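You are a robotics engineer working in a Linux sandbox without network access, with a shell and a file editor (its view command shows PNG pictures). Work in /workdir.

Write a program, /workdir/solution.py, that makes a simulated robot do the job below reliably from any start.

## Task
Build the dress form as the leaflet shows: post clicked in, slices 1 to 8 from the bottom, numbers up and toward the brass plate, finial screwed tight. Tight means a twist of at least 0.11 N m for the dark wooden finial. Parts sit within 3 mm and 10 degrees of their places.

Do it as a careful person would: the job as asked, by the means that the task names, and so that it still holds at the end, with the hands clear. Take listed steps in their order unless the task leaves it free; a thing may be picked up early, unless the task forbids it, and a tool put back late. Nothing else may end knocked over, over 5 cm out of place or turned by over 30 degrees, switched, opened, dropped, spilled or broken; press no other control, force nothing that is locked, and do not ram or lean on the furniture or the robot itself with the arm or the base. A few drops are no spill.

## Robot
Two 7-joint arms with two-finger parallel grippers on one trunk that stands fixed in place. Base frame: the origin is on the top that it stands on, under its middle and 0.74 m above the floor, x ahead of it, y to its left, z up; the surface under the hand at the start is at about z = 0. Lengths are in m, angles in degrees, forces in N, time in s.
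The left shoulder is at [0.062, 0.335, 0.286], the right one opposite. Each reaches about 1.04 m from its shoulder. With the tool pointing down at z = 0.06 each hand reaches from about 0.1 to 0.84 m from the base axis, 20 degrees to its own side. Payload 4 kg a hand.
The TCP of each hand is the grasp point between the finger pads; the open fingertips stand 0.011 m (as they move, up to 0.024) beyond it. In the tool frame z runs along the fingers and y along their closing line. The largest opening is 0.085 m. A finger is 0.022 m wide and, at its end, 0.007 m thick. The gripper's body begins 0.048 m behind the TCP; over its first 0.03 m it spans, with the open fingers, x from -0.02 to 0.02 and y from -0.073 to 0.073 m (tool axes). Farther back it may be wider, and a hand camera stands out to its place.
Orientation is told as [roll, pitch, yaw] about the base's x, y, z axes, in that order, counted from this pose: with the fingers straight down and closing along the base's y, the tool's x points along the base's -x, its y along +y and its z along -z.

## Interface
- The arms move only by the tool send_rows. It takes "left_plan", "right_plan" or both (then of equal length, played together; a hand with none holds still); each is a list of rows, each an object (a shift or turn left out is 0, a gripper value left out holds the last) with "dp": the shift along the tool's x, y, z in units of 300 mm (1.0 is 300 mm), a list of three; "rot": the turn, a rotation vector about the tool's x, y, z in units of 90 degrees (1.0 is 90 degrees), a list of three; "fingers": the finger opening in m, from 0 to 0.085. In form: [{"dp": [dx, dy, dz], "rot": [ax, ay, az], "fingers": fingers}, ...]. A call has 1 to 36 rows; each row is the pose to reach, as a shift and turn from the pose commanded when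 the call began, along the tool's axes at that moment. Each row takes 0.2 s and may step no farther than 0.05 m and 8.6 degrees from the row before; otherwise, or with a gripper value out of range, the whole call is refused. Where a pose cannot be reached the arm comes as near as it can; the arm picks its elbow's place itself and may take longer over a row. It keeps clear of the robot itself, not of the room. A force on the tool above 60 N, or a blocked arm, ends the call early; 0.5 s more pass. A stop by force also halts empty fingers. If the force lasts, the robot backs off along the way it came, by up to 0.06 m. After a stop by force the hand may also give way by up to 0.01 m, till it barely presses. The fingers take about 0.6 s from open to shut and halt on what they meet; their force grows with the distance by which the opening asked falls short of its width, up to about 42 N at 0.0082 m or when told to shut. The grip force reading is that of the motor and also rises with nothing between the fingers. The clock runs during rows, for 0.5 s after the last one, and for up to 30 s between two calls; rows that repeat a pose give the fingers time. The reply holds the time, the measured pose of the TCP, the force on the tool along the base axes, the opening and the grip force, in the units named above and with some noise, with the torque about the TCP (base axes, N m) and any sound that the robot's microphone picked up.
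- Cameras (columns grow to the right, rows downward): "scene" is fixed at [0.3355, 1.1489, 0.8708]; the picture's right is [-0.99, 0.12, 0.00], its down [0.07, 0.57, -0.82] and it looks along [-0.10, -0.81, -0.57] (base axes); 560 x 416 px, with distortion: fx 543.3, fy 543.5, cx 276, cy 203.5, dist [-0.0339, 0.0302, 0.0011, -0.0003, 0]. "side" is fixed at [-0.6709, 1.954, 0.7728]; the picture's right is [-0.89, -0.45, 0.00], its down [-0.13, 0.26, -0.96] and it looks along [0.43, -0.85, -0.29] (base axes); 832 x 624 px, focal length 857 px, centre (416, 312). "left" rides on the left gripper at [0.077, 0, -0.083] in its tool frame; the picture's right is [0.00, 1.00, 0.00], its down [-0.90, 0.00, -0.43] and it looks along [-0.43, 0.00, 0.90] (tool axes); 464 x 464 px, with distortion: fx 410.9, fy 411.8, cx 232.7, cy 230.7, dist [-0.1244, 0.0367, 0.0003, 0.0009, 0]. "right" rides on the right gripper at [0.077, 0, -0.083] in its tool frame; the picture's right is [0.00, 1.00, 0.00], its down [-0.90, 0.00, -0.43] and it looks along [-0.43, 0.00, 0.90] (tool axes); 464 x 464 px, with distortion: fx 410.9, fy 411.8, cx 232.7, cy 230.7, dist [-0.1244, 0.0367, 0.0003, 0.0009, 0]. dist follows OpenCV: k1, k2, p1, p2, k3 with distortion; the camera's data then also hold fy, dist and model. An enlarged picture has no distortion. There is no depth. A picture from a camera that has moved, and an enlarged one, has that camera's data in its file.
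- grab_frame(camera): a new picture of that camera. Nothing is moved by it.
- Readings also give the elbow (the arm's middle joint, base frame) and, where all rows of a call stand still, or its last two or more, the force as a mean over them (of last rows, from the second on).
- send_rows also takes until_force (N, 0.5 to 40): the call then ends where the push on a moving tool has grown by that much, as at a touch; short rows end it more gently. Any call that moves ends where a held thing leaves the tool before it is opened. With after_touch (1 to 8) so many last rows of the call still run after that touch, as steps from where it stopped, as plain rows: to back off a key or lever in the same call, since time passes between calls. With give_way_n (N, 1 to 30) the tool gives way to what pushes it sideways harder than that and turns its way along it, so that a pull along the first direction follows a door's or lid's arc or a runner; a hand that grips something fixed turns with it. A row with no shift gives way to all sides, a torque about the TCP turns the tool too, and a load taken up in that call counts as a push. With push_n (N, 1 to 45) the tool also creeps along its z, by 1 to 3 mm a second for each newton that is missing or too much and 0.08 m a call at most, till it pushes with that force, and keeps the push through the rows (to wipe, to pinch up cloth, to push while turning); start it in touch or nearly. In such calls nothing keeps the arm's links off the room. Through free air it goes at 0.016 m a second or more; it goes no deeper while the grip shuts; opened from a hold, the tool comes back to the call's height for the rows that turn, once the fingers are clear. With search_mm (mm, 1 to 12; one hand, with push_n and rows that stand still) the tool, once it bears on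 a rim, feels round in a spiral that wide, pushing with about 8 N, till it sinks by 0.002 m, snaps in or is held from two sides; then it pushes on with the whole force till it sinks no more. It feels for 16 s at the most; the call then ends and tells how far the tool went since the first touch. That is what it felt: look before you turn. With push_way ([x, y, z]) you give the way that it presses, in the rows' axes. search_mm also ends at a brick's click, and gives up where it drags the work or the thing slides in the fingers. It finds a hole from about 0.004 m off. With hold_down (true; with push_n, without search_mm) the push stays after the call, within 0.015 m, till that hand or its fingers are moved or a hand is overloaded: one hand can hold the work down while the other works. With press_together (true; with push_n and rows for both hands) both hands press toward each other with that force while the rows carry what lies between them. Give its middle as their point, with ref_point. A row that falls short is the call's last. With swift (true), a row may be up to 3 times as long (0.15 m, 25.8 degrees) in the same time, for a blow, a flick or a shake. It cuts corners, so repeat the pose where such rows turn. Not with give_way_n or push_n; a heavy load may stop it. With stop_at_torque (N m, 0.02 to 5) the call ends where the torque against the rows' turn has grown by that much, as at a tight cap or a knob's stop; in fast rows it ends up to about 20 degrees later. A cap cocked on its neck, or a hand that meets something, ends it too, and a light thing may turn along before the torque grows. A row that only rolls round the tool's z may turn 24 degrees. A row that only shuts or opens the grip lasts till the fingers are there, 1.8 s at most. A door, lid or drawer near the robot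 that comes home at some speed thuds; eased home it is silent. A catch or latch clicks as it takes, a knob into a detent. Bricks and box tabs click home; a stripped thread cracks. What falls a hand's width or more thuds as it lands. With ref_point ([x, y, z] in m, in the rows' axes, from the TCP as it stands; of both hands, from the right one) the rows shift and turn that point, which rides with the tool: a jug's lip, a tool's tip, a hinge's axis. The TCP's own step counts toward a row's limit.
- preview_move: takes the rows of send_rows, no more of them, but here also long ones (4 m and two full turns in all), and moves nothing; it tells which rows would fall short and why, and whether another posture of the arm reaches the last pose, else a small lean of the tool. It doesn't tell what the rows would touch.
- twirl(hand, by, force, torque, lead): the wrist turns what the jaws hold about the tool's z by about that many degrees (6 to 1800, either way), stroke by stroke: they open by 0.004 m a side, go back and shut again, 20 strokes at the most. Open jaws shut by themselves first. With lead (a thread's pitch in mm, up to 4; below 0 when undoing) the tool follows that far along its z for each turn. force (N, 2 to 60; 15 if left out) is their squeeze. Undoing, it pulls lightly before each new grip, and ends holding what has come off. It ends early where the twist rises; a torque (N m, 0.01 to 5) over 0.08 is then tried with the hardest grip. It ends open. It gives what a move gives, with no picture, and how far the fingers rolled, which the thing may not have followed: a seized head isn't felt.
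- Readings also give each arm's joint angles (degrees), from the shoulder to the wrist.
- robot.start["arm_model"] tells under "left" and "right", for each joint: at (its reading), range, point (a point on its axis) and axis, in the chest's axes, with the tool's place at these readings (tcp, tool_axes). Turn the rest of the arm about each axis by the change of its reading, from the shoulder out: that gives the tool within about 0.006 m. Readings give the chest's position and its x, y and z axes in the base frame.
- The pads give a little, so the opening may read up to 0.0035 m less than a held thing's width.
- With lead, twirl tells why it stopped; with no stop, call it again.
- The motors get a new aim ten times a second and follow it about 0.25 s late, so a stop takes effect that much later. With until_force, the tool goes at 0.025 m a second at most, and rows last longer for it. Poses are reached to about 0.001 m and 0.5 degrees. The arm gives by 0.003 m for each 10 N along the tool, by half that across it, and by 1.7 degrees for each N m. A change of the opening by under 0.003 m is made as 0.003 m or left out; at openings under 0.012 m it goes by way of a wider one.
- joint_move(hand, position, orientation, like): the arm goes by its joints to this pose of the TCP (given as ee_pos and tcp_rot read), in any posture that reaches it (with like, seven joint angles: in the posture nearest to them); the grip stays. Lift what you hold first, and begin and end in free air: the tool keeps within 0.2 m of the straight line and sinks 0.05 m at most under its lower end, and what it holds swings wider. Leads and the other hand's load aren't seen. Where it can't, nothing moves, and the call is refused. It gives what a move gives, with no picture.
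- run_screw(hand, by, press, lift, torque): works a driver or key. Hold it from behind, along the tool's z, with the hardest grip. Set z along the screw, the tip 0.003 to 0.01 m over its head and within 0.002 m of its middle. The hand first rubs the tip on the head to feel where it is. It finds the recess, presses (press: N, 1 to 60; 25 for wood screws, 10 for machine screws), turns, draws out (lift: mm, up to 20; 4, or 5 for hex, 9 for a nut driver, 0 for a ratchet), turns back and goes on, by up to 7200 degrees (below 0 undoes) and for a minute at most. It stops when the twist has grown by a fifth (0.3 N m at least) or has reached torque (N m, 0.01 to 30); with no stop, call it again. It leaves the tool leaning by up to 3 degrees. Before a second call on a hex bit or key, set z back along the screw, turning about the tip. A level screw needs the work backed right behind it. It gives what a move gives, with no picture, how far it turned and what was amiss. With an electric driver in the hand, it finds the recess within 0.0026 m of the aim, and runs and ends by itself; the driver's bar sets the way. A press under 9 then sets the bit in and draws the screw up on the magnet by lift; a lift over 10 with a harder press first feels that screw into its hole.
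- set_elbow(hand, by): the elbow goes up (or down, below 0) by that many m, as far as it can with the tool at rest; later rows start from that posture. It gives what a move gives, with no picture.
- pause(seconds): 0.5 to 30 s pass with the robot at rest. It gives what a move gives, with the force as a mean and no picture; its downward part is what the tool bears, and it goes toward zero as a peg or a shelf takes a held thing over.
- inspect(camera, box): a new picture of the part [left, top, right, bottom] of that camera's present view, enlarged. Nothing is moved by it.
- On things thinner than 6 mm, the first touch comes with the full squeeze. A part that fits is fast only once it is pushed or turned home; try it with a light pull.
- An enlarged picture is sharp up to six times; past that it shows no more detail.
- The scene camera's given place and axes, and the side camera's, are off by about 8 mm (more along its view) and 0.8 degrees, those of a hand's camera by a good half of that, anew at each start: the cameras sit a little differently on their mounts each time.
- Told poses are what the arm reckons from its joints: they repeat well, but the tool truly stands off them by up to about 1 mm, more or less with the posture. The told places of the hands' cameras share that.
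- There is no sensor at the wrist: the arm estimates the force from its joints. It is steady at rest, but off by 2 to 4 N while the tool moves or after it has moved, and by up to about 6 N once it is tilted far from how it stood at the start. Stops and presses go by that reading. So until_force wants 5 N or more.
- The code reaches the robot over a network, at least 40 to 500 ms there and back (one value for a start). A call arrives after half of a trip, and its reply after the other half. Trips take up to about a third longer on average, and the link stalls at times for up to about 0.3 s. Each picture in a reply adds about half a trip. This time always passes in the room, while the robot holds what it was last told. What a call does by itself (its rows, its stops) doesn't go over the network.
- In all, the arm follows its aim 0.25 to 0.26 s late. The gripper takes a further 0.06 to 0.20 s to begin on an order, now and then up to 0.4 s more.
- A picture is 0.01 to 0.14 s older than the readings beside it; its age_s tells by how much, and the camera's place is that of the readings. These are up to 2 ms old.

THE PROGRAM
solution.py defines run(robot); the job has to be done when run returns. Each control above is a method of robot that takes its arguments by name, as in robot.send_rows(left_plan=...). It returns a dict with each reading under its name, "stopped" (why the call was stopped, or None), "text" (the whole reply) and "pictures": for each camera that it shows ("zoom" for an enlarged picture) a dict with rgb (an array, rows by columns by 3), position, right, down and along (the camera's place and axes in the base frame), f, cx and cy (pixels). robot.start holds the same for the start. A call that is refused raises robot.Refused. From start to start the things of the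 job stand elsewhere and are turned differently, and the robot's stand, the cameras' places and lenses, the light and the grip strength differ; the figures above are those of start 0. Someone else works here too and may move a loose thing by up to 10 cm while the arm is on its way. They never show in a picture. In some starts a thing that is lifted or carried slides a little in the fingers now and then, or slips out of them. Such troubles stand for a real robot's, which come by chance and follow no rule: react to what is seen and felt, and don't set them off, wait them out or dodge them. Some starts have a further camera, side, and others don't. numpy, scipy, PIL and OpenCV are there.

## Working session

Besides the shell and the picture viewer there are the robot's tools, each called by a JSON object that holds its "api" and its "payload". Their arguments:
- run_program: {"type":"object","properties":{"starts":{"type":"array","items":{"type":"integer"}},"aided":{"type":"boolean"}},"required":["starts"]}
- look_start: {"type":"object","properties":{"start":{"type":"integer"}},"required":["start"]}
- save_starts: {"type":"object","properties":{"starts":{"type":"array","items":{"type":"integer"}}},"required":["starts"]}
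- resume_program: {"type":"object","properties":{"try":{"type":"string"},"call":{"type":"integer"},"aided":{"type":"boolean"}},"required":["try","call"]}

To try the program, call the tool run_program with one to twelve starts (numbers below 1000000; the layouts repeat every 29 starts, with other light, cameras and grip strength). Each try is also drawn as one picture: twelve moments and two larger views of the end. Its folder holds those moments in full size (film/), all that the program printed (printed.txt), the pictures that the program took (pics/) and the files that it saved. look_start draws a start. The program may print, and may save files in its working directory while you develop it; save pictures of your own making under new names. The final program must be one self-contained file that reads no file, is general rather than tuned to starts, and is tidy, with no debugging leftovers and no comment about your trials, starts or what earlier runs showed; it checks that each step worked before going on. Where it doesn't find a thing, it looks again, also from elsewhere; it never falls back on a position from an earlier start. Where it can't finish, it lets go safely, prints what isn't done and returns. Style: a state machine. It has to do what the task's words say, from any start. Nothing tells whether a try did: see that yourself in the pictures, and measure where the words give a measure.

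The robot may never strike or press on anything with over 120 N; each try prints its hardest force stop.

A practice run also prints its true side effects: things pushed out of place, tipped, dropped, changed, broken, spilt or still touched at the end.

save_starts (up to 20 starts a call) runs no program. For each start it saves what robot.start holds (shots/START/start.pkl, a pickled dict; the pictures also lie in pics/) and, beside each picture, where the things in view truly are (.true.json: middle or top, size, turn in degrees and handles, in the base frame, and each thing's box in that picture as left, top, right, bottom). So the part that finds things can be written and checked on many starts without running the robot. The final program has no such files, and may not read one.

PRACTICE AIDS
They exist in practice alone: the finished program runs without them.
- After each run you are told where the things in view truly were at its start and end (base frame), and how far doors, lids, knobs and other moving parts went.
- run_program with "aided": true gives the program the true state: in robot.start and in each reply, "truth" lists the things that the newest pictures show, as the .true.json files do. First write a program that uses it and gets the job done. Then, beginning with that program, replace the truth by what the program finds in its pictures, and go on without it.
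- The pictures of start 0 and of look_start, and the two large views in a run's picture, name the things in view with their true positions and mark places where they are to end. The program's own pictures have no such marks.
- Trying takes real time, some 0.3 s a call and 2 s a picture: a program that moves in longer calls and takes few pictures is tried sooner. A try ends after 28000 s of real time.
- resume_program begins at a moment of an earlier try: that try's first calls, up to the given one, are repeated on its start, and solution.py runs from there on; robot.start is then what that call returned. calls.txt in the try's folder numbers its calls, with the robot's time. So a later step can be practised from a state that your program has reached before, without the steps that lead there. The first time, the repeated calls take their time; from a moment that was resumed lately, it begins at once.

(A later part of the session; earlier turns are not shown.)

View /workdir/runs/002_start1/pics/000_scene.png

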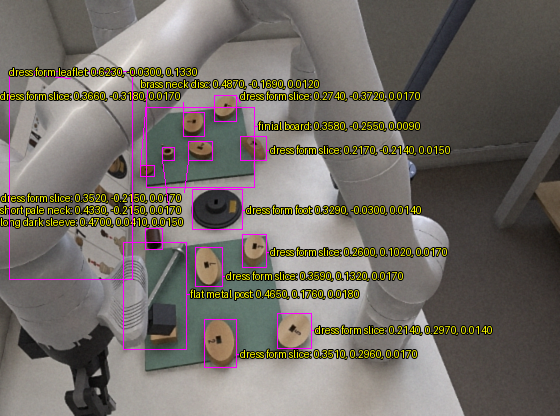

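```bash
cd /workdir; python3 - <<'E'
import json,glob,pickle
for s in list(range(32))+[58,59]:
    th={}
    for f in glob.glob(f'shots/{s}/pics/*.true.json'):
        for t in json.load(open(f))['things']:
            th[(t['name'],tuple(t['centre']))]=t
    st=pickle.load(open(f'shots/{s}/start.pkl','rb'))
    print('==',s,list(st['pictures']),st['left_ee_pos'],st['right_ee_pos'], st['pictures']['scene']['position'])
    if s<8 or s>28:
      for k,t in sorted(th.items(),key=lambda kv:(kv[0][0],kv[1]['size'])):
        print('  ',t['name'][:22].ljust(22),t['centre'],t['size'],t['yaw'],t['tilt'])
E
```

```text
== 0 ['scene', 'right', 'left', 'side'] [0.4567, 0.4735, 0.3761] [0.4521, -0.084, 0.3039] [0.3355 1.1489 0.8708]
   brass neck disc        [0.449, -0.225, 0.012] [0.032, 0.03, 0.008] -140.0 0
   dark wooden finial     [0.441, -0.156, 0.022] [0.028, 0.028, 0.034] 83.0 94
   dress form foot        [0.239, -0.011, 0.014] [0.116, 0.116, 0.028] -92.0 0
   dress form leaflet     [0.619, -0.076, 0.133] [0.42, 0.193, 0.265] -87.0 0
   dress form slice       [0.35, -0.167, 0.017] [0.066, 0.046, 0.018] 15.0 0
   dress form slice       [0.24, 0.309, 0.017] [0.078, 0.056, 0.018] -10.0 0
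   dress form slice       [0.263, 0.17, 0.017] [0.08, 0.052, 0.018] 79.0 0
   dress form slice       [0.366, -0.318, 0.017] [0.082, 0.056, 0.018] 82.0 0
   dress form slice       [0.271, -0.317, 0.017] [0.09, 0.058, 0.018] -90.0 0
   dress form slice       [0.361, 0.257, 0.017] [0.09, 0.058, 0.018] 90.0 0
   dress form slice       [0.222, -0.207, 0.016] [0.092, 0.044, 0.018] 168.0 9
   dress form slice       [0.359, 0.132, 0.017] [0.092, 0.054, 0.018] -86.0 0
   finial board           [0.358, -0.255, 0.009] [0.26, 0.26, 0.017] -90.0 0
   flat metal post        [0.438, 0.09, 0.017] [0.03, 0.03, 0.239] -90.0 94
   long dark sleeve       [0.415, 0.346, 0.015] [0.03, 0.03, 0.036] -174.0 90
   short pale neck        [0.337, -0.442, 0.009] [0.028, 0.028, 0.018] -109.0 0
== 1 ['scene', 'right', 'left', 'side'] [0.4774, 0.4264, 0.2882] [0.4553, -0.069, 0.2684] [0.3122 0.6597 0.8362]
   brass neck disc        [0.487, -0.169, 0.012] [0.032, 0.03, 0.008] -83.0 0
   dark wooden finial     [0.534, -0.284, 0.013] [0.028, 0.028, 0.034] 163.0 73
   dress form foot        [0.329, -0.03, 0.014] [0.116, 0.116, 0.028] -100.0 0
   dress form leaflet     [0.623, -0.03, 0.133] [0.42, 0.193, 0.265] -90.0 0
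   dress form slice       [0.352, -0.215, 0.017] [0.066, 0.046, 0.018] -34.0 0
   dress form slice       [0.214, 0.297, 0.014] [0.078, 0.056, 0.018] -134.0 12
   dress form slice       [0.26, 0.102, 0.017] [0.08, 0.052, 0.018] -104.0 0
   dress form slice       [0.366, -0.318, 0.017] [0.082, 0.056, 0.018] 82.0 0
   dress form slice       [0.274, -0.372, 0.017] [0.09, 0.058, 0.018] -111.0 0
   dress form slice       [0.351, 0.296, 0.017] [0.09, 0.058, 0.018] 95.0 0
   dress form slice       [0.217, -0.214, 0.015] [0.092, 0.044, 0.018] 118.0 12
   dress form slice       [0.359, 0.132, 0.017] [0.092, 0.054, 0.018] -86.0 0
   finial board           [0.358, -0.255, 0.009] [0.26, 0.26, 0.017] -90.0 0
   flat metal post        [0.465, 0.176, 0.018] [0.03, 0.03, 0.239] 0.0 93
   long dark sleeve       [0.47, 0.041, 0.015] [0.03, 0.03, 0.036] -175.0 90
   short pale neck        [0.433, -0.215, 0.017] [0.028, 0.028, 0.018] -169.0 0
== 2 ['scene', 'right', 'left', 'side'] [0.4319, 0.1578, 0.3287] [0.4917, -0.2313, 0.305] [-0.3896 -0.7666  1.0933]
   brass neck disc        [0.471, -0.348, 0.012] [0.032, 0.03, 0.008] -47.0 0
   dark wooden finial     [0.453, -0.293, 0.025] [0.028, 0.028, 0.034] 83.0 0
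   dress form foot        [0.299, -0.129, 0.014] [0.116, 0.116, 0.028] -88.0 0
   dress form leaflet     [0.613, -0.126, 0.133] [0.42, 0.193, 0.265] -90.0 0
   dress form slice       [0.364, -0.299, 0.017] [0.066, 0.046, 0.018] -107.0 0
   dress form slice       [0.216, 0.167, 0.014] [0.078, 0.056, 0.018] -83.0 15
   dress form slice       [0.234, 0.034, 0.017] [0.08, 0.052, 0.018] -134.0 0
   dress form slice       [0.377, -0.418, 0.017] [0.082, 0.056, 0.018] 87.0 0
   dress form slice       [0.246, -0.465, 0.017] [0.09, 0.058, 0.018] 85.0 0
   dress form slice       [0.323, 0.203, 0.017] [0.09, 0.058, 0.018] -57.0 0
   dress form slice       [0.266, -0.257, 0.017] [0.092, 0.044, 0.018] -127.0 0
   dress form slice       [0.35, -0.004, 0.017] [0.092, 0.054, 0.018] 36.0 0
   flat metal post        [0.509, 0.235, 0.011] [0.03, 0.03, 0.239] 87.0 92
   long dark sleeve       [0.476, 0.02, 0.026] [0.03, 0.03, 0.036] 111.0 0
   post board             [0.358, 0.095, 0.016] [0.26, 0.26, 0.031] -90.0 0
   short pale neck        [0.443, -0.431, 0.017] [0.028, 0.028, 0.018] 56.0 0
== 3 ['scene', 'right', 'left', 'side'] [0.5383, 0.0741, 0.2886] [0.4642, -0.419, 0.315] [-0.1919  0.3185  0.7363]
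   brass neck disc        [0.494, -0.441, 0.01] [0.032, 0.03, 0.008] -170.0 23
   dark wooden finial     [0.515, -0.54, 0.014] [0.028, 0.028, 0.034] -52.0 94
   dress form foot        [0.315, -0.22, 0.014] [0.116, 0.116, 0.028] -90.0 0
   dress form leaflet     [0.626, -0.263, 0.133] [0.42, 0.193, 0.265] -91.0 0
   dress form slice       [0.332, -0.395, 0.017] [0.066, 0.046, 0.018] 13.0 0
   dress form slice       [0.268, 0.101, 0.017] [0.078, 0.056, 0.018] -92.0 0
   dress form slice       [0.245, -0.096, 0.017] [0.08, 0.052, 0.018] -36.0 0
   dress form slice       [0.366, -0.518, 0.017] [0.082, 0.056, 0.018] 82.0 0
   dress form slice       [0.225, -0.505, 0.017] [0.09, 0.058, 0.018] -34.0 11
   dress form slice       [0.361, 0.058, 0.017] [0.09, 0.058, 0.018] 90.0 0
   dress form slice       [0.218, -0.39, 0.016] [0.092, 0.044, 0.018] 30.0 9
   dress form slice       [0.359, -0.068, 0.017] [0.092, 0.054, 0.018] -86.0 0
   finial board           [0.358, -0.455, 0.009] [0.26, 0.26, 0.017] -90.0 0
   flat metal post        [0.473, 0.006, 0.017] [0.03, 0.03, 0.239] 0.0 94
   long dark sleeve       [0.503, 0.106, 0.022] [0.03, 0.03, 0.036] -36.0 19
   short pale neck        [0.47, -0.597, 0.013] [0.028, 0.028, 0.018] -64.0 20
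== 4 ['scene', 'right', 'left', 'side'] [0.5406, 0.0528, 0.3021] [0.5062, -0.4485, 0.2641] [0.0138 0.2677 0.909 ]
   brass neck disc        [0.427, -0.598, 0.008] [0.032, 0.03, 0.008] -121.0 17
   dark wooden finial     [0.479, -0.4, 0.022] [0.028, 0.028, 0.034] 65.0 94
   dress form foot        [0.322, -0.234, 0.014] [0.116, 0.116, 0.028] -66.0 0
   dress form leaflet     [0.618, -0.251, 0.133] [0.42, 0.193, 0.265] -90.0 0
   dress form slice       [0.412, -0.411, 0.017] [0.066, 0.046, 0.018] 172.0 0
   dress form slice       [0.262, 0.1, 0.017] [0.078, 0.056, 0.018] 43.0 0
   dress form slice       [0.232, -0.063, 0.017] [0.08, 0.052, 0.018] 34.0 0
   dress form slice       [0.366, -0.518, 0.017] [0.082, 0.056, 0.018] 82.0 0
   dress form slice       [0.214, -0.517, 0.015] [0.09, 0.058, 0.018] -167.0 8
   dress form slice       [0.384, 0.016, 0.017] [0.09, 0.058, 0.018] 11.0 0
   dress form slice       [0.235, -0.408, 0.017] [0.092, 0.044, 0.018] -33.0 0
   dress form slice       [0.332, -0.096, 0.017] [0.092, 0.054, 0.018] 88.0 0
   finial board           [0.358, -0.455, 0.009] [0.26, 0.26, 0.017] -90.0 0
   flat metal post        [0.458, 0.133, 0.015] [0.03, 0.03, 0.239] -59.0 90
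   long dark sleeve       [0.51, 0.083, 0.015] [0.03, 0.03, 0.036] 79.0 90
   short pale neck        [0.475, -0.357, 0.017] [0.028, 0.028, 0.018] -90.0 0
== 5 ['scene', 'right', 'left', 'side'] [0.4127, 0.5209, 0.3156] [0.3762, 0.0045, 0.3481] [0.0677 1.1874 0.8146]
   brass neck disc        [0.448, -0.205, 0.012] [0.032, 0.03, 0.008] 90.0 0
   dark wooden finial     [0.497, -0.168, 0.015] [0.028, 0.028, 0.034] 1.0 102
   dress form foot        [0.235, 0.016, 0.014] [0.116, 0.116, 0.028] 15.0 0
   dress form leaflet     [0.628, 0.009, 0.133] [0.42, 0.193, 0.265] -90.0 0
   dress form slice       [0.412, -0.124, 0.017] [0.066, 0.046, 0.018] -87.0 0
   dress form slice       [0.27, 0.346, 0.017] [0.078, 0.056, 0.018] 110.0 0
   dress form slice       [0.249, 0.186, 0.017] [0.08, 0.052, 0.018] -163.0 0
   dress form slice       [0.377, -0.284, 0.017] [0.082, 0.056, 0.018] 38.0 0
   dress form slice       [0.271, -0.268, 0.017] [0.09, 0.058, 0.018] -90.0 0
   dress form slice       [0.368, 0.307, 0.017] [0.09, 0.058, 0.018] 92.0 0
   dress form slice       [0.248, -0.128, 0.017] [0.092, 0.044, 0.018] 41.0 0
   dress form slice       [0.384, 0.197, 0.017] [0.092, 0.054, 0.018] -112.0 0
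   finial board           [0.358, -0.205, 0.009] [0.26, 0.26, 0.017] -90.0 0
   flat metal post        [0.447, 0.361, 0.015] [0.03, 0.03, 0.239] 162.0 90
   long dark sleeve       [0.491, 0.154, 0.026] [0.03, 0.03, 0.036] -90.0 0
   short pale neck        [0.499, -0.277, 0.013] [0.028, 0.028, 0.018] 162.0 21
== 6 ['scene', 'right', 'left', 'side'] [0.3761, 0.0264, 0.2681] [0.4932, -0.4177, 0.2849] [ 0.043  -0.8137  0.8669]
   brass neck disc        [0.485, -0.427, 0.012] [0.032, 0.03, 0.008] 152.0 0
   dark wooden finial     [0.474, -0.339, 0.022] [0.028, 0.028, 0.034] -139.0 94
   dress form foot        [0.291, -0.233, 0.014] [0.116, 0.116, 0.028] -77.0 0
   dress form leaflet     [0.623, -0.23, 0.133] [0.42, 0.193, 0.265] -90.0 0
   dress form slice       [0.335, -0.387, 0.017] [0.066, 0.046, 0.018] 100.0 0
   dress form slice       [0.214, 0.044, 0.014] [0.078, 0.056, 0.018] 105.0 12
   dress form slice       [0.271, -0.067, 0.017] [0.08, 0.052, 0.018] -82.0 0
   dress form slice       [0.352, -0.484, 0.017] [0.082, 0.056, 0.018] -107.0 0
   dress form slice       [0.231, -0.533, 0.017] [0.09, 0.058, 0.018] 17.0 0
   dress form slice       [0.331, 0.089, 0.017] [0.09, 0.058, 0.018] -86.0 0
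   dress form slice       [0.242, -0.403, 0.017] [0.092, 0.044, 0.018] 160.0 0
   dress form slice       [0.361, -0.076, 0.017] [0.092, 0.054, 0.018] -98.0 0
   flat metal post        [0.469, 0.09, 0.015] [0.03, 0.03, 0.239] 69.0 90
   long dark sleeve       [0.476, -0.081, 0.026] [0.03, 0.03, 0.036] -151.0 0
   post board             [0.358, -0.005, 0.016] [0.26, 0.26, 0.031] -90.0 0
   short pale neck        [0.492, -0.59, 0.014] [0.028, 0.028, 0.018] 48.0 22
== 7 ['scene', 'right', 'left', 'side'] [0.4954, 0.2231, 0.2515] [0.4226, -0.182, 0.3291] [0.0322 0.4067 0.925 ]
   brass neck disc        [0.501, -0.49, 0.008] [0.032, 0.03, 0.008] -92.0 17
   dark wooden finial     [0.485, -0.287, 0.022] [0.028, 0.028, 0.034] 147.0 94
   dress form foot        [0.307, -0.132, 0.014] [0.116, 0.116, 0.028] -97.0 0
   dress form leaflet     [0.623, -0.13, 0.133] [0.42, 0.193, 0.265] -90.0 0
   dress form slice       [0.385, -0.281, 0.017] [0.066, 0.046, 0.018] 65.0 0
   dress form slice       [0.262, 0.175, 0.017] [0.078, 0.056, 0.018] -122.0 0
   dress form slice       [0.282, 0.044, 0.017] [0.08, 0.052, 0.018] -32.0 0
   dress form slice       [0.359, -0.396, 0.017] [0.082, 0.056, 0.018] -157.0 0
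   dress form slice       [0.261, -0.455, 0.017] [0.09, 0.058, 0.018] 85.0 0
   dress form slice       [0.361, 0.158, 0.017] [0.09, 0.058, 0.018] 90.0 0
   dress form slice       [0.27, -0.292, 0.017] [0.092, 0.044, 0.018] -84.0 0
   dress form slice       [0.396, 0.035, 0.017] [0.092, 0.054, 0.018] -58.0 0
   flat metal post        [0.448, 0.214, 0.015] [0.03, 0.03, 0.239] 98.0 90
   long dark sleeve       [0.476, -0.018, 0.026] [0.03, 0.03, 0.036] 19.0 0
   post board             [0.358, 0.095, 0.016] [0.26, 0.26, 0.031] -90.0 0
   short pale neck        [0.452, -0.373, 0.017] [0.028, 0.028, 0.018] -31.0 0
== 8 ['scene', 'right', 'left', 'side'] [0.4363, 0.4878, 0.2813] [0.3739, 0.0389, 0.2749] [0.0587 1.2463 0.8295]
== 9 ['scene', 'right', 'left', 'side'] [0.5431, 0.0297, 0.2893] [0.4408, -0.3189, 0.2507] [-0.0379  0.292   0.9511]
== 10 ['scene', 'right', 'left', 'side'] [0.5142, 0.3588, 0.2701] [0.4523, -0.0841, 0.2652] [-0.1015 -0.0141  0.7905]
== 11 ['scene', 'right', 'left', 'side'] [0.4859, 0.3607, 0.346] [0.4568, -0.0536, 0.2732] [0.3724 0.7836 0.6275]
== 12 ['scene', 'right', 'left', 'side'] [0.5433, 0.0157, 0.2823] [0.4642, -0.4732, 0.3106] [-0.1732  0.2826  0.8408]
== 13 ['scene', 'right', 'left', 'side'] [0.474, 0.4863, 0.3385] [0.3751, -0.032, 0.3205] [-0.0904  0.0021  0.7982]
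== 14 ['scene', 'right', 'left', 'side'] [0.4749, 0.2645, 0.2624] [0.4531, -0.0785, 0.3377] [ 0.5855 -0.5873  0.7363]
== 15 ['scene', 'right', 'left', 'side'] [0.4284, 0.1688, 0.3331] [0.4707, -0.2711, 0.2633] [-0.2146  0.3233  0.7106]
== 16 ['scene', 'right', 'left', 'side'] [0.4222, 0.1816, 0.3016] [0.4804, -0.2541, 0.313] [-0.0996  0.3338  0.8797]
== 17 ['scene', 'right', 'left', 'side'] [0.4621, 0.2861, 0.332] [0.4428, -0.1253, 0.2596] [0.3899 0.6754 0.6706]
== 18 ['scene', 'right', 'left', 'side'] [0.5419, -0.041, 0.3365] [0.4585, -0.448, 0.3372] [-0.1629  0.4241  0.6476]
== 19 ['scene', 'right', 'left', 'side'] [0.4456, 0.1106, 0.2829] [0.4791, -0.2573, 0.3215] [-0.192   0.4046  0.7895]
== 20 ['scene', 'right', 'left', 'side'] [0.446, 0.3115, 0.2723] [0.3743, -0.036, 0.3425] [-0.1151  0.3786  0.8659]
== 21 ['scene', 'right', 'left', 'side'] [0.4344, 0.1509, 0.2868] [0.4849, -0.2452, 0.2677] [-0.1377  0.3022  0.8158]
== 22 ['scene', 'right', 'left', 'side'] [0.4229, 0.1827, 0.297] [0.4579, -0.2928, 0.2999] [-0.0216  0.3685  0.8336]
== 23 ['scene', 'right', 'left', 'side'] [0.472, 0.2698, 0.3201] [0.5394, -0.2308, 0.2452] [-0.1447  0.4498  0.7382]
== 24 ['scene', 'right', 'left', 'side'] [0.5416, 0.0462, 0.2916] [0.4616, -0.478, 0.324] [-0.0356  0.4358  0.7305]
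== 25 ['scene', 'right', 'left', 'side'] [0.4096, 0.2092, 0.2868] [0.3728, -0.0518, 0.3119] [ 0.5129 -0.5671  0.9308]
== 26 ['scene', 'right', 'left', 'side'] [0.3995, 0.228, 0.3194] [0.357, -0.12, 0.376] [-0.1841  0.3447  0.8167]
== 27 ['scene', 'right', 'left', 'side'] [0.456, 0.5994, 0.2675] [0.3756, -0.0211, 0.2581] [0.571  0.6081 0.9788]
== 28 ['scene', 'right', 'left', 'side'] [0.4688, 0.2757, 0.2832] [0.4467, -0.1091, 0.2716] [-0.1307  0.3925  0.9173]
== 29 ['scene', 'right', 'left', 'side'] [0.4622, 0.4232, 0.3705] [0.376, -0.019, 0.2835] [0.1475 0.6644 0.8594]
   brass neck disc        [0.449, -0.225, 0.012] [0.032, 0.03, 0.008] -140.0 0
   dark wooden finial     [0.441, -0.156, 0.022] [0.028, 0.028, 0.034] 83.0 94
   dress form foot        [0.239, -0.011, 0.014] [0.116, 0.116, 0.028] -92.0 0
   dress form leaflet     [0.619, -0.076, 0.133] [0.42, 0.193, 0.265] -87.0 0
   dress form slice       [0.35, -0.167, 0.017] [0.066, 0.046, 0.018] 16.0 0
   dress form slice       [0.24, 0.309, 0.017] [0.078, 0.056, 0.018] -10.0 0
   dress form slice       [0.263, 0.17, 0.017] [0.08, 0.052, 0.018] 79.0 0
   dress form slice       [0.366, -0.318, 0.017] [0.082, 0.056, 0.018] 82.0 0
   dress form slice       [0.271, -0.317, 0.017] [0.09, 0.058, 0.018] -90.0 0
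   dress form slice       [0.361, 0.258, 0.017] [0.09, 0.058, 0.018] 90.0 0
   dress form slice       [0.222, -0.207, 0.016] [0.092, 0.044, 0.018] 168.0 9
   dress form slice       [0.359, 0.132, 0.017] [0.092, 0.054, 0.018] -86.0 0
   flat metal post        [0.438, 0.09, 0.017] [0.03, 0.03, 0.239] -90.0 94
   long dark sleeve       [0.415, 0.347, 0.015] [0.03, 0.03, 0.036] -174.0 90
   post board             [0.358, 0.195, 0.016] [0.26, 0.26, 0.031] -90.0 0
   short pale neck        [0.337, -0.442, 0.009] [0.028, 0.028, 0.018] -109.0 0
== 30 ['scene', 'right', 'left', 'side'] [0.5694, 0.425, 0.2425] [0.3757, -0.0217, 0.3445] [-0.0827  0.0099  0.8066]
   brass neck disc        [0.487, -0.169, 0.012] [0.032, 0.03, 0.008] -83.0 0
   dark wooden finial     [0.534, -0.284, 0.013] [0.028, 0.028, 0.034] 163.0 73
   dress form foot        [0.328, -0.03, 0.014] [0.116, 0.116, 0.028] -100.0 0
   dress form leaflet     [0.623, -0.03, 0.133] [0.42, 0.193, 0.265] -90.0 0
   dress form slice       [0.352, -0.215, 0.017] [0.066, 0.046, 0.018] -34.0 0
   dress form slice       [0.214, 0.297, 0.014] [0.078, 0.056, 0.018] -134.0 12
   dress form slice       [0.26, 0.102, 0.017] [0.08, 0.052, 0.018] -104.0 0
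   dress form slice       [0.366, -0.318, 0.017] [0.082, 0.056, 0.018] 82.0 0
   dress form slice       [0.274, -0.372, 0.017] [0.09, 0.058, 0.018] -111.0 0
   dress form slice       [0.351, 0.296, 0.017] [0.09, 0.058, 0.018] 95.0 0
   dress form slice       [0.217, -0.214, 0.015] [0.092, 0.044, 0.018] 118.0 12
   dress form slice       [0.359, 0.132, 0.017] [0.092, 0.054, 0.018] -86.0 0
   flat metal post        [0.466, 0.175, 0.018] [0.03, 0.03, 0.239] 0.0 93
   long dark sleeve       [0.47, 0.041, 0.015] [0.03, 0.03, 0.036] -175.0 90
   post board             [0.358, 0.195, 0.016] [0.26, 0.26, 0.031] -90.0 0
   short pale neck        [0.433, -0.215, 0.017] [0.028, 0.028, 0.018] -169.0 0
== 31 ['scene', 'right', 'left', 'side'] [0.4291, 0.165, 0.3459] [0.433, -0.1539, 0.3401] [0.5749 1.0172 0.8203]
   brass neck disc        [0.471, -0.349, 0.012] [0.032, 0.03, 0.008] -47.0 0
   dark wooden finial     [0.453, -0.293, 0.025] [0.028, 0.028, 0.034] 83.0 0
   dress form foot        [0.299, -0.129, 0.014] [0.116, 0.116, 0.028] -88.0 0
   dress form leaflet     [0.613, -0.126, 0.133] [0.42, 0.193, 0.265] -90.0 0
   dress form slice       [0.364, -0.299, 0.017] [0.066, 0.046, 0.018] -107.0 0
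   dress form slice       [0.216, 0.166, 0.014] [0.078, 0.056, 0.018] -83.0 15
   dress form slice       [0.234, 0.034, 0.017] [0.08, 0.052, 0.018] -134.0 0
   dress form slice       [0.377, -0.418, 0.017] [0.082, 0.056, 0.018] 87.0 0
   dress form slice       [0.245, -0.465, 0.017] [0.09, 0.058, 0.018] 85.0 0
   dress form slice       [0.323, 0.203, 0.017] [0.09, 0.058, 0.018] -57.0 0
   dress form slice       [0.266, -0.257, 0.017] [0.092, 0.044, 0.018] -127.0 0
   dress form slice       [0.35, -0.004, 0.017] [0.092, 0.054, 0.018] 36.0 0
   flat metal post        [0.509, 0.235, 0.011] [0.03, 0.03, 0.239] 87.0 92
   long dark sleeve       [0.476, 0.02, 0.026] [0.03, 0.03, 0.036] 111.0 0
   post board             [0.358, 0.095, 0.016] [0.26, 0.26, 0.031] -90.0 0
   short pale neck        [0.443, -0.431, 0.017] [0.028, 0.028, 0.018] 56.0 0
== 58 ['scene', 'right', 'left', 'side'] [0.5445, 0.4394, 0.2811] [0.374, -0.0402, 0.2833] [0.2083 0.7677 0.7796]
   brass neck disc        [0.449, -0.225, 0.012] [0.032, 0.03, 0.008] -140.0 0
   dark wooden finial     [0.441, -0.156, 0.022] [0.028, 0.028, 0.034] 83.0 94
   dress form foot        [0.239, -0.011, 0.014] [0.116, 0.116, 0.028] -92.0 0
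   dress form leaflet     [0.619, -0.076, 0.133] [0.42, 0.193, 0.265] -87.0 0
   dress form slice       [0.35, -0.167, 0.017] [0.066, 0.046, 0.018] 15.0 0
   dress form slice       [0.24, 0.309, 0.017] [0.078, 0.056, 0.018] -10.0 0
   dress form slice       [0.263, 0.17, 0.017] [0.08, 0.052, 0.018] 79.0 0
   dress form slice       [0.366, -0.318, 0.017] [0.082, 0.056, 0.018] 82.0 0
   dress form slice       [0.271, -0.317, 0.017] [0.09, 0.058, 0.018] -90.0 0
   dress form slice       [0.361, 0.257, 0.017] [0.09, 0.058, 0.018] 90.0 0
   dress form slice       [0.222, -0.207, 0.016] [0.092, 0.044, 0.018] 168.0 9
   dress form slice       [0.359, 0.132, 0.017] [0.092, 0.054, 0.018] -86.0 0
   finial board           [0.358, -0.255, 0.009] [0.26, 0.26, 0.017] -90.0 0
   flat metal post        [0.438, 0.09, 0.017] [0.03, 0.03, 0.239] -90.0 94
   long dark sleeve       [0.415, 0.346, 0.015] [0.03, 0.03, 0.036] -174.0 90
   short pale neck        [0.337, -0.442, 0.009] [0.028, 0.028, 0.018] -109.0 0
== 59 ['scene', 'right', 'left', 'side'] [0.4481, 0.3663, 0.2975] [0.5357, -0.0922, 0.2391] [ 0.5139 -0.5707  0.846 ]
   brass neck disc        [0.487, -0.169, 0.012] [0.032, 0.03, 0.008] -83.0 0
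   dark wooden finial     [0.534, -0.284, 0.013] [0.028, 0.028, 0.034] 163.0 73
   dress form foot        [0.328, -0.03, 0.014] [0.116, 0.116, 0.028] -100.0 0
   dress form leaflet     [0.623, -0.03, 0.133] [0.42, 0.193, 0.265] -90.0 0
   dress form slice       [0.352, -0.215, 0.017] [0.066, 0.046, 0.018] -34.0 0
   dress form slice       [0.214, 0.297, 0.014] [0.078, 0.056, 0.018] -134.0 12
   dress form slice       [0.26, 0.102, 0.017] [0.08, 0.052, 0.018] -104.0 0
   dress form slice       [0.366, -0.318, 0.017] [0.082, 0.056, 0.018] 82.0 0
   dress form slice       [0.274, -0.372, 0.017] [0.09, 0.058, 0.018] -111.0 0
   dress form slice       [0.351, 0.296, 0.017] [0.09, 0.058, 0.018] 95.0 0
   dress form slice       [0.217, -0.214, 0.015] [0.092, 0.044, 0.018] 118.0 12
   dress form slice       [0.359, 0.132, 0.017] [0.092, 0.054, 0.018] -86.0 0
   finial board           [0.358, -0.255, 0.009] [0.26, 0.26, 0.017] -90.0 0
   flat metal post        [0.466, 0.175, 0.018] [0.03, 0.03, 0.239] 0.0 93
   long dark sleeve       [0.47, 0.041, 0.015] [0.03, 0.03, 0.036] -175.0 90
   short pale neck        [0.433, -0.215, 0.017] [0.028, 0.028, 0.018] -169.0 0
```

```bash
cd /workdir; mkdir -p my; python3 - <<'E'
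import pickle,cv2,numpy as np
ims=[]
for s in range(12):
    st=pickle.load(open(f'shots/{s}/start.pkl','rb'))
    im=st['pictures']['scene']['rgb'][:,:,::-1].copy()
    cv2.putText(im,str(s),(10,30),0,1,(0,255,255),2)
    ims.append(im)
cv2.imwrite('my/scenes0.png',np.vstack([np.hstack(ims[i*3:i*3+3]) for i in range(4)]))
E
```

```text
(no output)
```

View /workdir/my/scenes0.png

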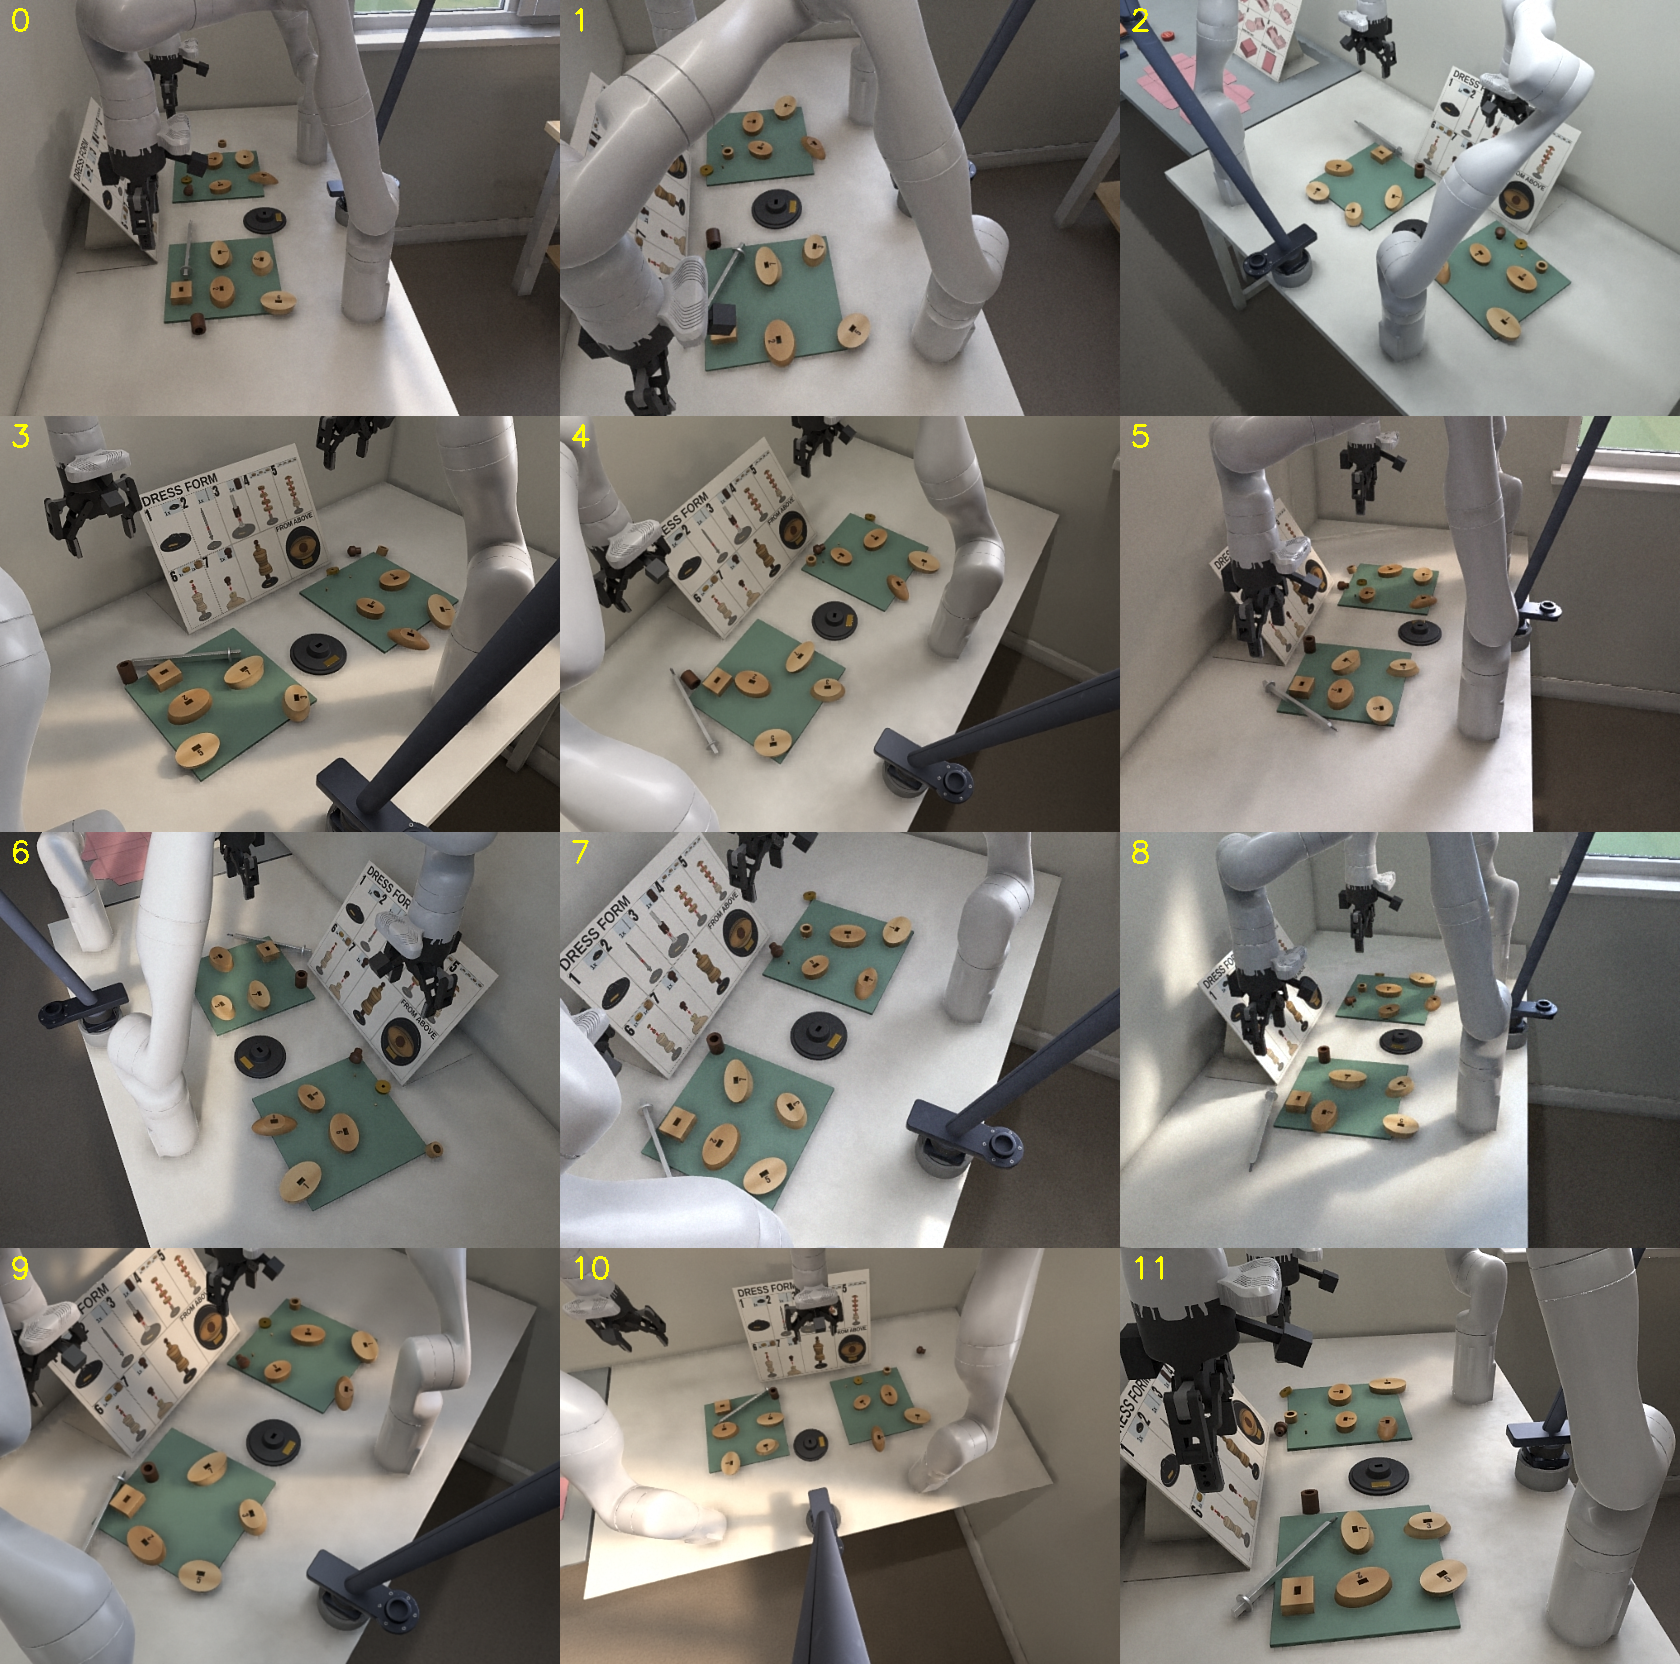

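```bash
cd /workdir; python3 - <<'E'
import json,glob,pickle,collections
by=collections.defaultdict(list)
for s in list(range(29)):
    th={}
    for f in glob.glob(f'shots/{s}/pics/*.true.json'):
        for t in json.load(open(f))['things']:
            th[(t['name'],tuple(t['centre']))]=t
    for k,t in th.items():
        by[t['name']+(str(t['size']) if 'slice' in t['name'] else '')].append((s,t))
for k,v in by.items():
    if 'slice' in k:
        print(k,len(v),[t['tilt'] for s,t in v]); continue
    print(k,len(v))
    if 'board' in k: 
        print(sorted(set((tuple(t['centre']),t['yaw']) for s,t in v))); continue
    for s,t in v: print('   ',s,t['centre'],t['yaw'],t['tilt'], {a:b for a,b in t.items() if a not in('name','centre','size','yaw','tilt','foot_top_z','box')} or '')
E
cat > solution.py <<'E'
import numpy as np, cv2, json
from scipy.spatial.transform import Rotation as Rot
R0=np.diag([-1.,1,-1])
def rmat(rpy): return Rot.from_euler('xyz',rpy,degrees=True).as_matrix()@R0
def rpy(R): return Rot.from_matrix(R@R0.T).as_euler('xyz',degrees=True)
def run(robot):
    print(robot.start['truth'])
    T={t['name']:t for t in robot.start['truth']}
    y=T['dress form leaflet']['centre'][1]
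    r=robot.joint_move(hand='left',position=[0.3,0.55,0.35],orientation=[0,0,0])
    print(r['text'])
    r=robot.joint_move(hand='right',position=[0.35,y,0.30],orientation=[0,-35,0])
    print(r['text'])
    r=robot.grab_frame(camera='right')
    print(r['text'], r.keys())
    for bx in [(0,0,464,464),(0,60,160,220),(150,60,310,220),(300,60,460,220),(0,200,160,360),(150,200,310,360),(300,200,460,360)]:
        r=robot.inspect(camera='right',box=list(bx))
        print(r['text'],{k:(v.shape if k=='rgb' else v) for k,v in r['pictures']['zoom'].items()})
    r=robot.send_rows(right_plan=[{'dp':[0,0,-0.02]}])
    print(r['text'], list(r['pictures']))
E
```

```text
dress form foot 29
    0 [0.239, -0.011, 0.014] -92.0 0 
    1 [0.329, -0.03, 0.014] -100.0 0 
    2 [0.299, -0.129, 0.014] -88.0 0 
    3 [0.315, -0.22, 0.014] -90.0 0 
    4 [0.322, -0.234, 0.014] -66.0 0 
    5 [0.235, 0.016, 0.014] 15.0 0 
    6 [0.291, -0.233, 0.014] -77.0 0 
    7 [0.307, -0.132, 0.014] -97.0 0 
    8 [0.278, 0.067, 0.014] 178.0 0 
    9 [0.29, -0.213, 0.014] -88.0 0 
    10 [0.25, -0.008, 0.014] -1.0 0 
    11 [0.308, -0.034, 0.014] -180.0 0 
    12 [0.23, -0.23, 0.014] 11.0 0 
    13 [0.229, -0.025, 0.014] -179.0 0 
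    14 [0.241, -0.041, 0.014] -92.0 0 
    15 [0.34, -0.127, 0.014] 73.0 0 
    16 [0.353, -0.132, 0.014] 145.0 0 
    17 [0.325, -0.028, 0.014] -85.0 0 
    18 [0.29, -0.229, 0.014] -74.0 0 
    19 [0.265, -0.122, 0.014] -82.0 0 
    20 [0.273, -0.025, 0.014] -15.0 0 
    21 [0.256, -0.129, 0.014] 4.0 0 
    22 [0.235, -0.132, 0.014] 154.0 0 
    23 [0.256, -0.077, 0.014] -74.0 0 
    24 [0.226, -0.234, 0.014] 5.0 0 
    25 [0.326, -0.061, 0.014] -90.0 0 
    26 [0.316, -0.081, 0.014] -179.0 0 
    27 [0.308, 0.03, 0.014] 94.0 0 
    28 [0.254, -0.079, 0.014] 172.0 0 
long dark sleeve 29
    0 [0.415, 0.346, 0.015] -174.0 90 
    1 [0.47, 0.041, 0.015] -175.0 90 
    2 [0.476, 0.02, 0.026] 111.0 0 
    3 [0.503, 0.106, 0.022] -36.0 19 
    4 [0.51, 0.083, 0.015] 79.0 90 
    5 [0.491, 0.154, 0.026] -90.0 0 
    6 [0.476, -0.081, 0.026] -151.0 0 
    7 [0.476, -0.018, 0.026] 19.0 0 
    8 [0.451, 0.191, 0.026] -51.0 0 
    9 [0.45, -0.008, 0.026] -54.0 0 
    10 [0.461, 0.08, 0.026] 62.0 0 
    11 [0.435, 0.048, 0.022] -95.0 17 
    12 [0.47, 0.151, 0.015] -5.0 90 
    13 [0.437, 0.211, 0.026] -141.0 0 
    14 [0.448, 0.213, 0.026] -117.0 0 
    15 [0.515, 0.183, 0.015] -90.0 90 
    16 [0.45, 0.03, 0.026] 90.0 0 
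    17 [0.512, 0.18, 0.022] -97.0 53 
    18 [0.458, 0.106, 0.026] -140.0 0 
    19 [0.421, 0.24, 0.022] 66.0 19 
    20 [0.504, 0.224, 0.022] 33.0 18 
    21 [0.519, 0.174, 0.015] -95.0 90 
    22 [0.423, -0.006, 0.026] 12.0 0 
    23 [0.511, 0.15, 0.015] 95.0 90 
    24 [0.472, -0.099, 0.026] 137.0 0 
    25 [0.468, 0.051, 0.026] -74.0 0 
    26 [0.473, 0.262, 0.026] -19.0 0 
    27 [0.474, 0.183, 0.026] -141.0 0 
    28 [0.373, 0.042, 0.026] 83.0 0 
dress form slice[0.09, 0.058, 0.018] 58 [0, 0, 0, 0, 0, 0, 11, 0, 8, 0, 0, 0, 0, 0, 0, 0, 0, 0, 0, 0, 0, 0, 0, 0, 15, 0, 0, 0, 0, 0, 0, 0, 9, 0, 0, 0, 0, 0, 0, 0, 10, 0, 8, 0, 0, 0, 0, 0, 0, 0, 0, 0, 0, 0, 0, 0, 0, 0]
dress form slice[0.08, 0.052, 0.018] 29 [0, 0, 0, 0, 0, 0, 0, 0, 0, 0, 0, 0, 0, 0, 10, 0, 0, 0, 13, 0, 0, 0, 18, 0, 0, 0, 0, 0, 0]
dress form slice[0.066, 0.046, 0.018] 29 [0, 0, 0, 0, 0, 0, 0, 0, 0, 0, 0, 0, 0, 0, 0, 0, 0, 0, 0, 0, 0, 0, 0, 0, 0, 0, 0, 0, 0]
dress form slice[0.078, 0.056, 0.018] 29 [0, 12, 15, 0, 0, 0, 12, 0, 10, 0, 0, 0, 13, 13, 0, 0, 0, 0, 16, 0, 12, 0, 0, 0, 0, 11, 0, 0, 15]
dress form slice[0.082, 0.056, 0.018] 29 [0, 0, 0, 0, 0, 0, 0, 0, 0, 0, 0, 0, 0, 0, 0, 0, 0, 0, 0, 0, 0, 0, 0, 0, 0, 0, 0, 0, 0]
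dress form slice[0.092, 0.054, 0.018] 29 [0, 0, 0, 0, 0, 0, 0, 0, 0, 0, 0, 0, 0, 0, 0, 0, 0, 0, 0, 0, 0, 0, 0, 0, 0, 0, 0, 0, 0]
dress form slice[0.092, 0.044, 0.018] 29 [9, 12, 0, 9, 0, 0, 0, 0, 16, 11, 9, 0, 0, 9, 0, 0, 0, 0, 8, 0, 9, 0, 0, 0, 18, 0, 0, 0, 0]
short pale neck 29
    0 [0.337, -0.442, 0.009] -109.0 0 
    1 [0.433, -0.215, 0.017] -169.0 0 
    2 [0.443, -0.431, 0.017] 56.0 0 
    3 [0.47, -0.597, 0.013] -64.0 20 
    4 [0.475, -0.357, 0.017] -90.0 0 
    5 [0.499, -0.277, 0.013] 162.0 21 
    6 [0.492, -0.59, 0.014] 48.0 22 
    7 [0.452, -0.373, 0.017] -31.0 0 
    8 [0.446, -0.179, 0.017] -162.0 0 
    9 [0.463, -0.579, 0.017] -124.0 0 
    10 [0.471, -0.337, 0.017] 146.0 0 
    11 [0.482, -0.254, 0.017] 91.0 0 
    12 [0.49, -0.58, 0.017] 109.0 0 
    13 [0.471, -0.308, 0.017] -84.0 0 
    14 [0.448, -0.335, 0.017] 90.0 0 
    15 [0.494, -0.241, 0.015] 46.0 33 
    16 [0.497, -0.435, 0.014] 108.0 25 
    17 [0.463, -0.399, 0.014] -157.0 22 
    18 [0.434, -0.329, 0.017] 79.0 0 
    19 [0.444, -0.378, 0.017] -108.0 0 
    20 [0.444, -0.114, 0.013] -37.0 21 
    21 [0.466, -0.458, 0.017] 149.0 0 
    22 [0.469, -0.215, 0.014] -137.0 24 
    23 [0.478, -0.392, 0.017] 21.0 0 
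    24 [0.481, -0.596, 0.013] -53.0 21 
    25 [0.495, -0.444, 0.015] -8.0 28 
    26 [0.487, -0.406, 0.017] -41.0 0 
    27 [0.449, -0.344, 0.014] -1.0 24 
    28 [0.415, -0.418, 0.017] 151.0 0 
brass neck disc 29
    0 [0.449, -0.225, 0.012] -140.0 0 
    1 [0.487, -0.169, 0.012] -83.0 0 
    2 [0.471, -0.348, 0.012] -47.0 0 
    3 [0.494, -0.441, 0.01] -170.0 23 
    4 [0.427, -0.598, 0.008] -121.0 17 
    5 [0.448, -0.205, 0.012] 90.0 0 
    6 [0.485, -0.427, 0.012] 152.0 0 
    7 [0.501, -0.49, 0.008] -92.0 17 
    8 [0.417, -0.291, 0.01] -4.0 23 
    9 [0.493, -0.487, 0.012] 34.0 0 
    10 [0.456, -0.224, 0.012] -7.0 0 
    11 [0.5, -0.387, 0.01] -120.0 26 
    12 [0.401, -0.337, 0.012] -27.0 0 
    13 [0.495, -0.254, 0.01] 85.0 22 
    14 [0.473, -0.225, 0.012] -163.0 0 
    15 [0.382, -0.496, 0.009] -85.0 18 
    16 [0.466, -0.368, 0.012] 18.0 0 
    17 [0.494, -0.245, 0.01] 163.0 24 
    18 [0.495, -0.539, 0.01] 114.0 21 
    19 [0.502, -0.464, 0.008] 1.0 16 
    20 [0.497, -0.285, 0.009] 12.0 20 
    21 [0.483, -0.338, 0.012] 30.0 0 
    22 [0.46, -0.32, 0.012] 68.0 0 
    23 [0.438, -0.282, 0.012] -33.0 0 
    24 [0.451, -0.488, 0.012] 118.0 0 
    25 [0.48, -0.35, 0.012] -171.0 0 
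    26 [0.462, -0.162, 0.008] 70.0 17 
    27 [0.498, -0.257, 0.009] -8.0 19 
    28 [0.426, -0.367, 0.012] 166.0 0 
flat metal post 29
    0 [0.438, 0.09, 0.017] -90.0 94 
    1 [0.465, 0.176, 0.018] 0.0 93 
    2 [0.509, 0.235, 0.011] 87.0 92 
    3 [0.473, 0.006, 0.017] 0.0 94 
    4 [0.458, 0.133, 0.015] -59.0 90 
    5 [0.447, 0.361, 0.015] 162.0 90 
    6 [0.469, 0.09, 0.015] 69.0 90 
    7 [0.448, 0.214, 0.015] 98.0 90 
    8 [0.509, 0.451, 0.01] 10.0 93 
    9 [0.467, 0.131, 0.015] 92.0 93 
    10 [0.439, 0.189, 0.019] 117.0 92 
    11 [0.466, 0.18, 0.015] -144.0 90 
    12 [0.492, -0.008, 0.015] -180.0 90 
    13 [0.468, 0.322, 0.015] 166.0 90 
    14 [0.501, 0.132, 0.013] 0.0 93 
    15 [0.458, 0.106, 0.015] 178.0 90 
    16 [0.493, 0.091, 0.015] 76.0 95 
    17 [0.503, 0.043, 0.01] -7.0 93 
    18 [0.492, -0.106, 0.015] -46.0 95 
    19 [0.45, -0.022, 0.015] 88.0 90 
    20 [0.459, 0.309, 0.015] 118.0 90 
    21 [0.49, 0.091, 0.015] 0.0 95 
    22 [0.491, 0.017, 0.015] -161.0 90 
    23 [0.446, 0.015, 0.015] -90.0 95 
    24 [0.476, -0.035, 0.015] -149.0 90 
    25 [0.489, 0.198, 0.015] -161.0 90 
    26 [0.45, 0.205, 0.132] -90.0 0 
    27 [0.49, 0.351, 0.015] 89.0 95 
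    28 [0.454, 0.211, 0.01] 1.0 93 
dark wooden finial 29
    0 [0.441, -0.156, 0.022] 83.0 94 
    1 [0.534, -0.284, 0.013] 163.0 73 
    2 [0.453, -0.293, 0.025] 83.0 0 
    3 [0.515, -0.54, 0.014] -52.0 94 
    4 [0.479, -0.4, 0.022] 65.0 94 
    5 [0.497, -0.168, 0.015] 1.0 102 
    6 [0.474, -0.339, 0.022] -139.0 94 
    7 [0.485, -0.287, 0.022] 147.0 94 
    8 [0.46, -0.089, 0.022] 43.0 94 
    9 [0.462, -0.349, 0.022] 160.0 94 
    10 [0.539, -0.496, 0.014] -51.0 94 
    11 [0.503, -0.212, 0.014] -5.0 94 
    12 [0.47, -0.425, 0.022] -104.0 94 
    13 [0.499, -0.376, 0.015] -10.0 101 
    14 [0.461, -0.043, 0.013] -69.0 73 
    15 [0.424, -0.248, 0.022] -107.0 94 
    16 [0.499, -0.231, 0.016] -2.0 147 
    17 [0.474, -0.149, 0.022] 33.0 94 
    18 [0.484, -0.373, 0.022] -159.0 94 
    19 [0.433, -0.226, 0.022] -10.0 94 
    20 [0.459, -0.199, 0.022] -6.0 94 
    21 [0.403, -0.226, 0.022] -98.0 94 
    22 [0.447, -0.437, 0.022] -14.0 94 
    23 [0.42, -0.097, 0.013] -14.0 73 
    24 [0.447, -0.333, 0.022] 55.0 94 
    25 [0.509, -0.138, 0.013] -95.0 71 
    26 [0.477, -0.292, 0.022] -55.0 94 
    27 [0.47, -0.126, 0.022] 165.0 94 
    28 [0.422, -0.264, 0.022] -134.0 94 
dress form leaflet 27
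    0 [0.619, -0.076, 0.133] -87.0 0 
    1 [0.623, -0.03, 0.133] -90.0 0 
    2 [0.613, -0.126, 0.133] -90.0 0 
    3 [0.626, -0.263, 0.133] -91.0 0 
    4 [0.618, -0.251, 0.133] -90.0 0 
    5 [0.628, 0.009, 0.133] -90.0 0 
    6 [0.623, -0.23, 0.133] -90.0 0 
    7 [0.623, -0.13, 0.133] -90.0 0 
    8 [0.629, 0.09, 0.133] -90.0 0 
    9 [0.62, -0.225, 0.133] -87.0 0 
    10 [0.627, -0.086, 0.133] -91.0 0 
    11 [0.623, -0.03, 0.133] -90.0 0 
    13 [0.623, -0.03, 0.133] -90.0 0 
    14 [0.623, -0.03, 0.133] -90.0 0 
    15 [0.624, -0.118, 0.133] -89.0 0 
    16 [0.623, -0.13, 0.133] -90.0 0 
    17 [0.623, -0.03, 0.133] -90.0 0 
    18 [0.625, -0.213, 0.133] -90.0 0 
    19 [0.613, -0.093, 0.133] -93.0 0 
    20 [0.624, -0.031, 0.133] -91.0 0 
    21 [0.631, -0.141, 0.133] -88.0 0 
    22 [0.623, -0.13, 0.133] -90.0 0 
    23 [0.632, -0.084, 0.133] -90.0 0 
    25 [0.623, -0.08, 0.133] -90.0 0 
    26 [0.615, -0.106, 0.133] -91.0 0 
    27 [0.623, 0.029, 0.133] -91.0 0 
    28 [0.577, -0.044, 0.133] -91.0 0 
finial board 17
[((0.354, -0.257, 0.009), -88.0), ((0.358, -0.455, 0.009), -90.0), ((0.358, -0.355, 0.009), -90.0), ((0.358, -0.305, 0.009), -90.0), ((0.358, -0.257, 0.009), -91.0), ((0.358, -0.255, 0.009), -90.0), ((0.358, -0.205, 0.009), -90.0), ((0.358, -0.155, 0.009), -90.0), ((0.362, -0.279, 0.009), -88.0), ((0.368, -0.46, 0.009), -90.0), ((0.369, -0.465, 0.009), -90.0)]
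post board 14
[((0.308, 0.145, 0.016), -90.0), ((0.358, -0.005, 0.016), -90.0), ((0.358, 0.095, 0.016), -90.0), ((0.358, 0.145, 0.016), -90.0), ((0.358, 0.195, 0.016), -90.0)]
```

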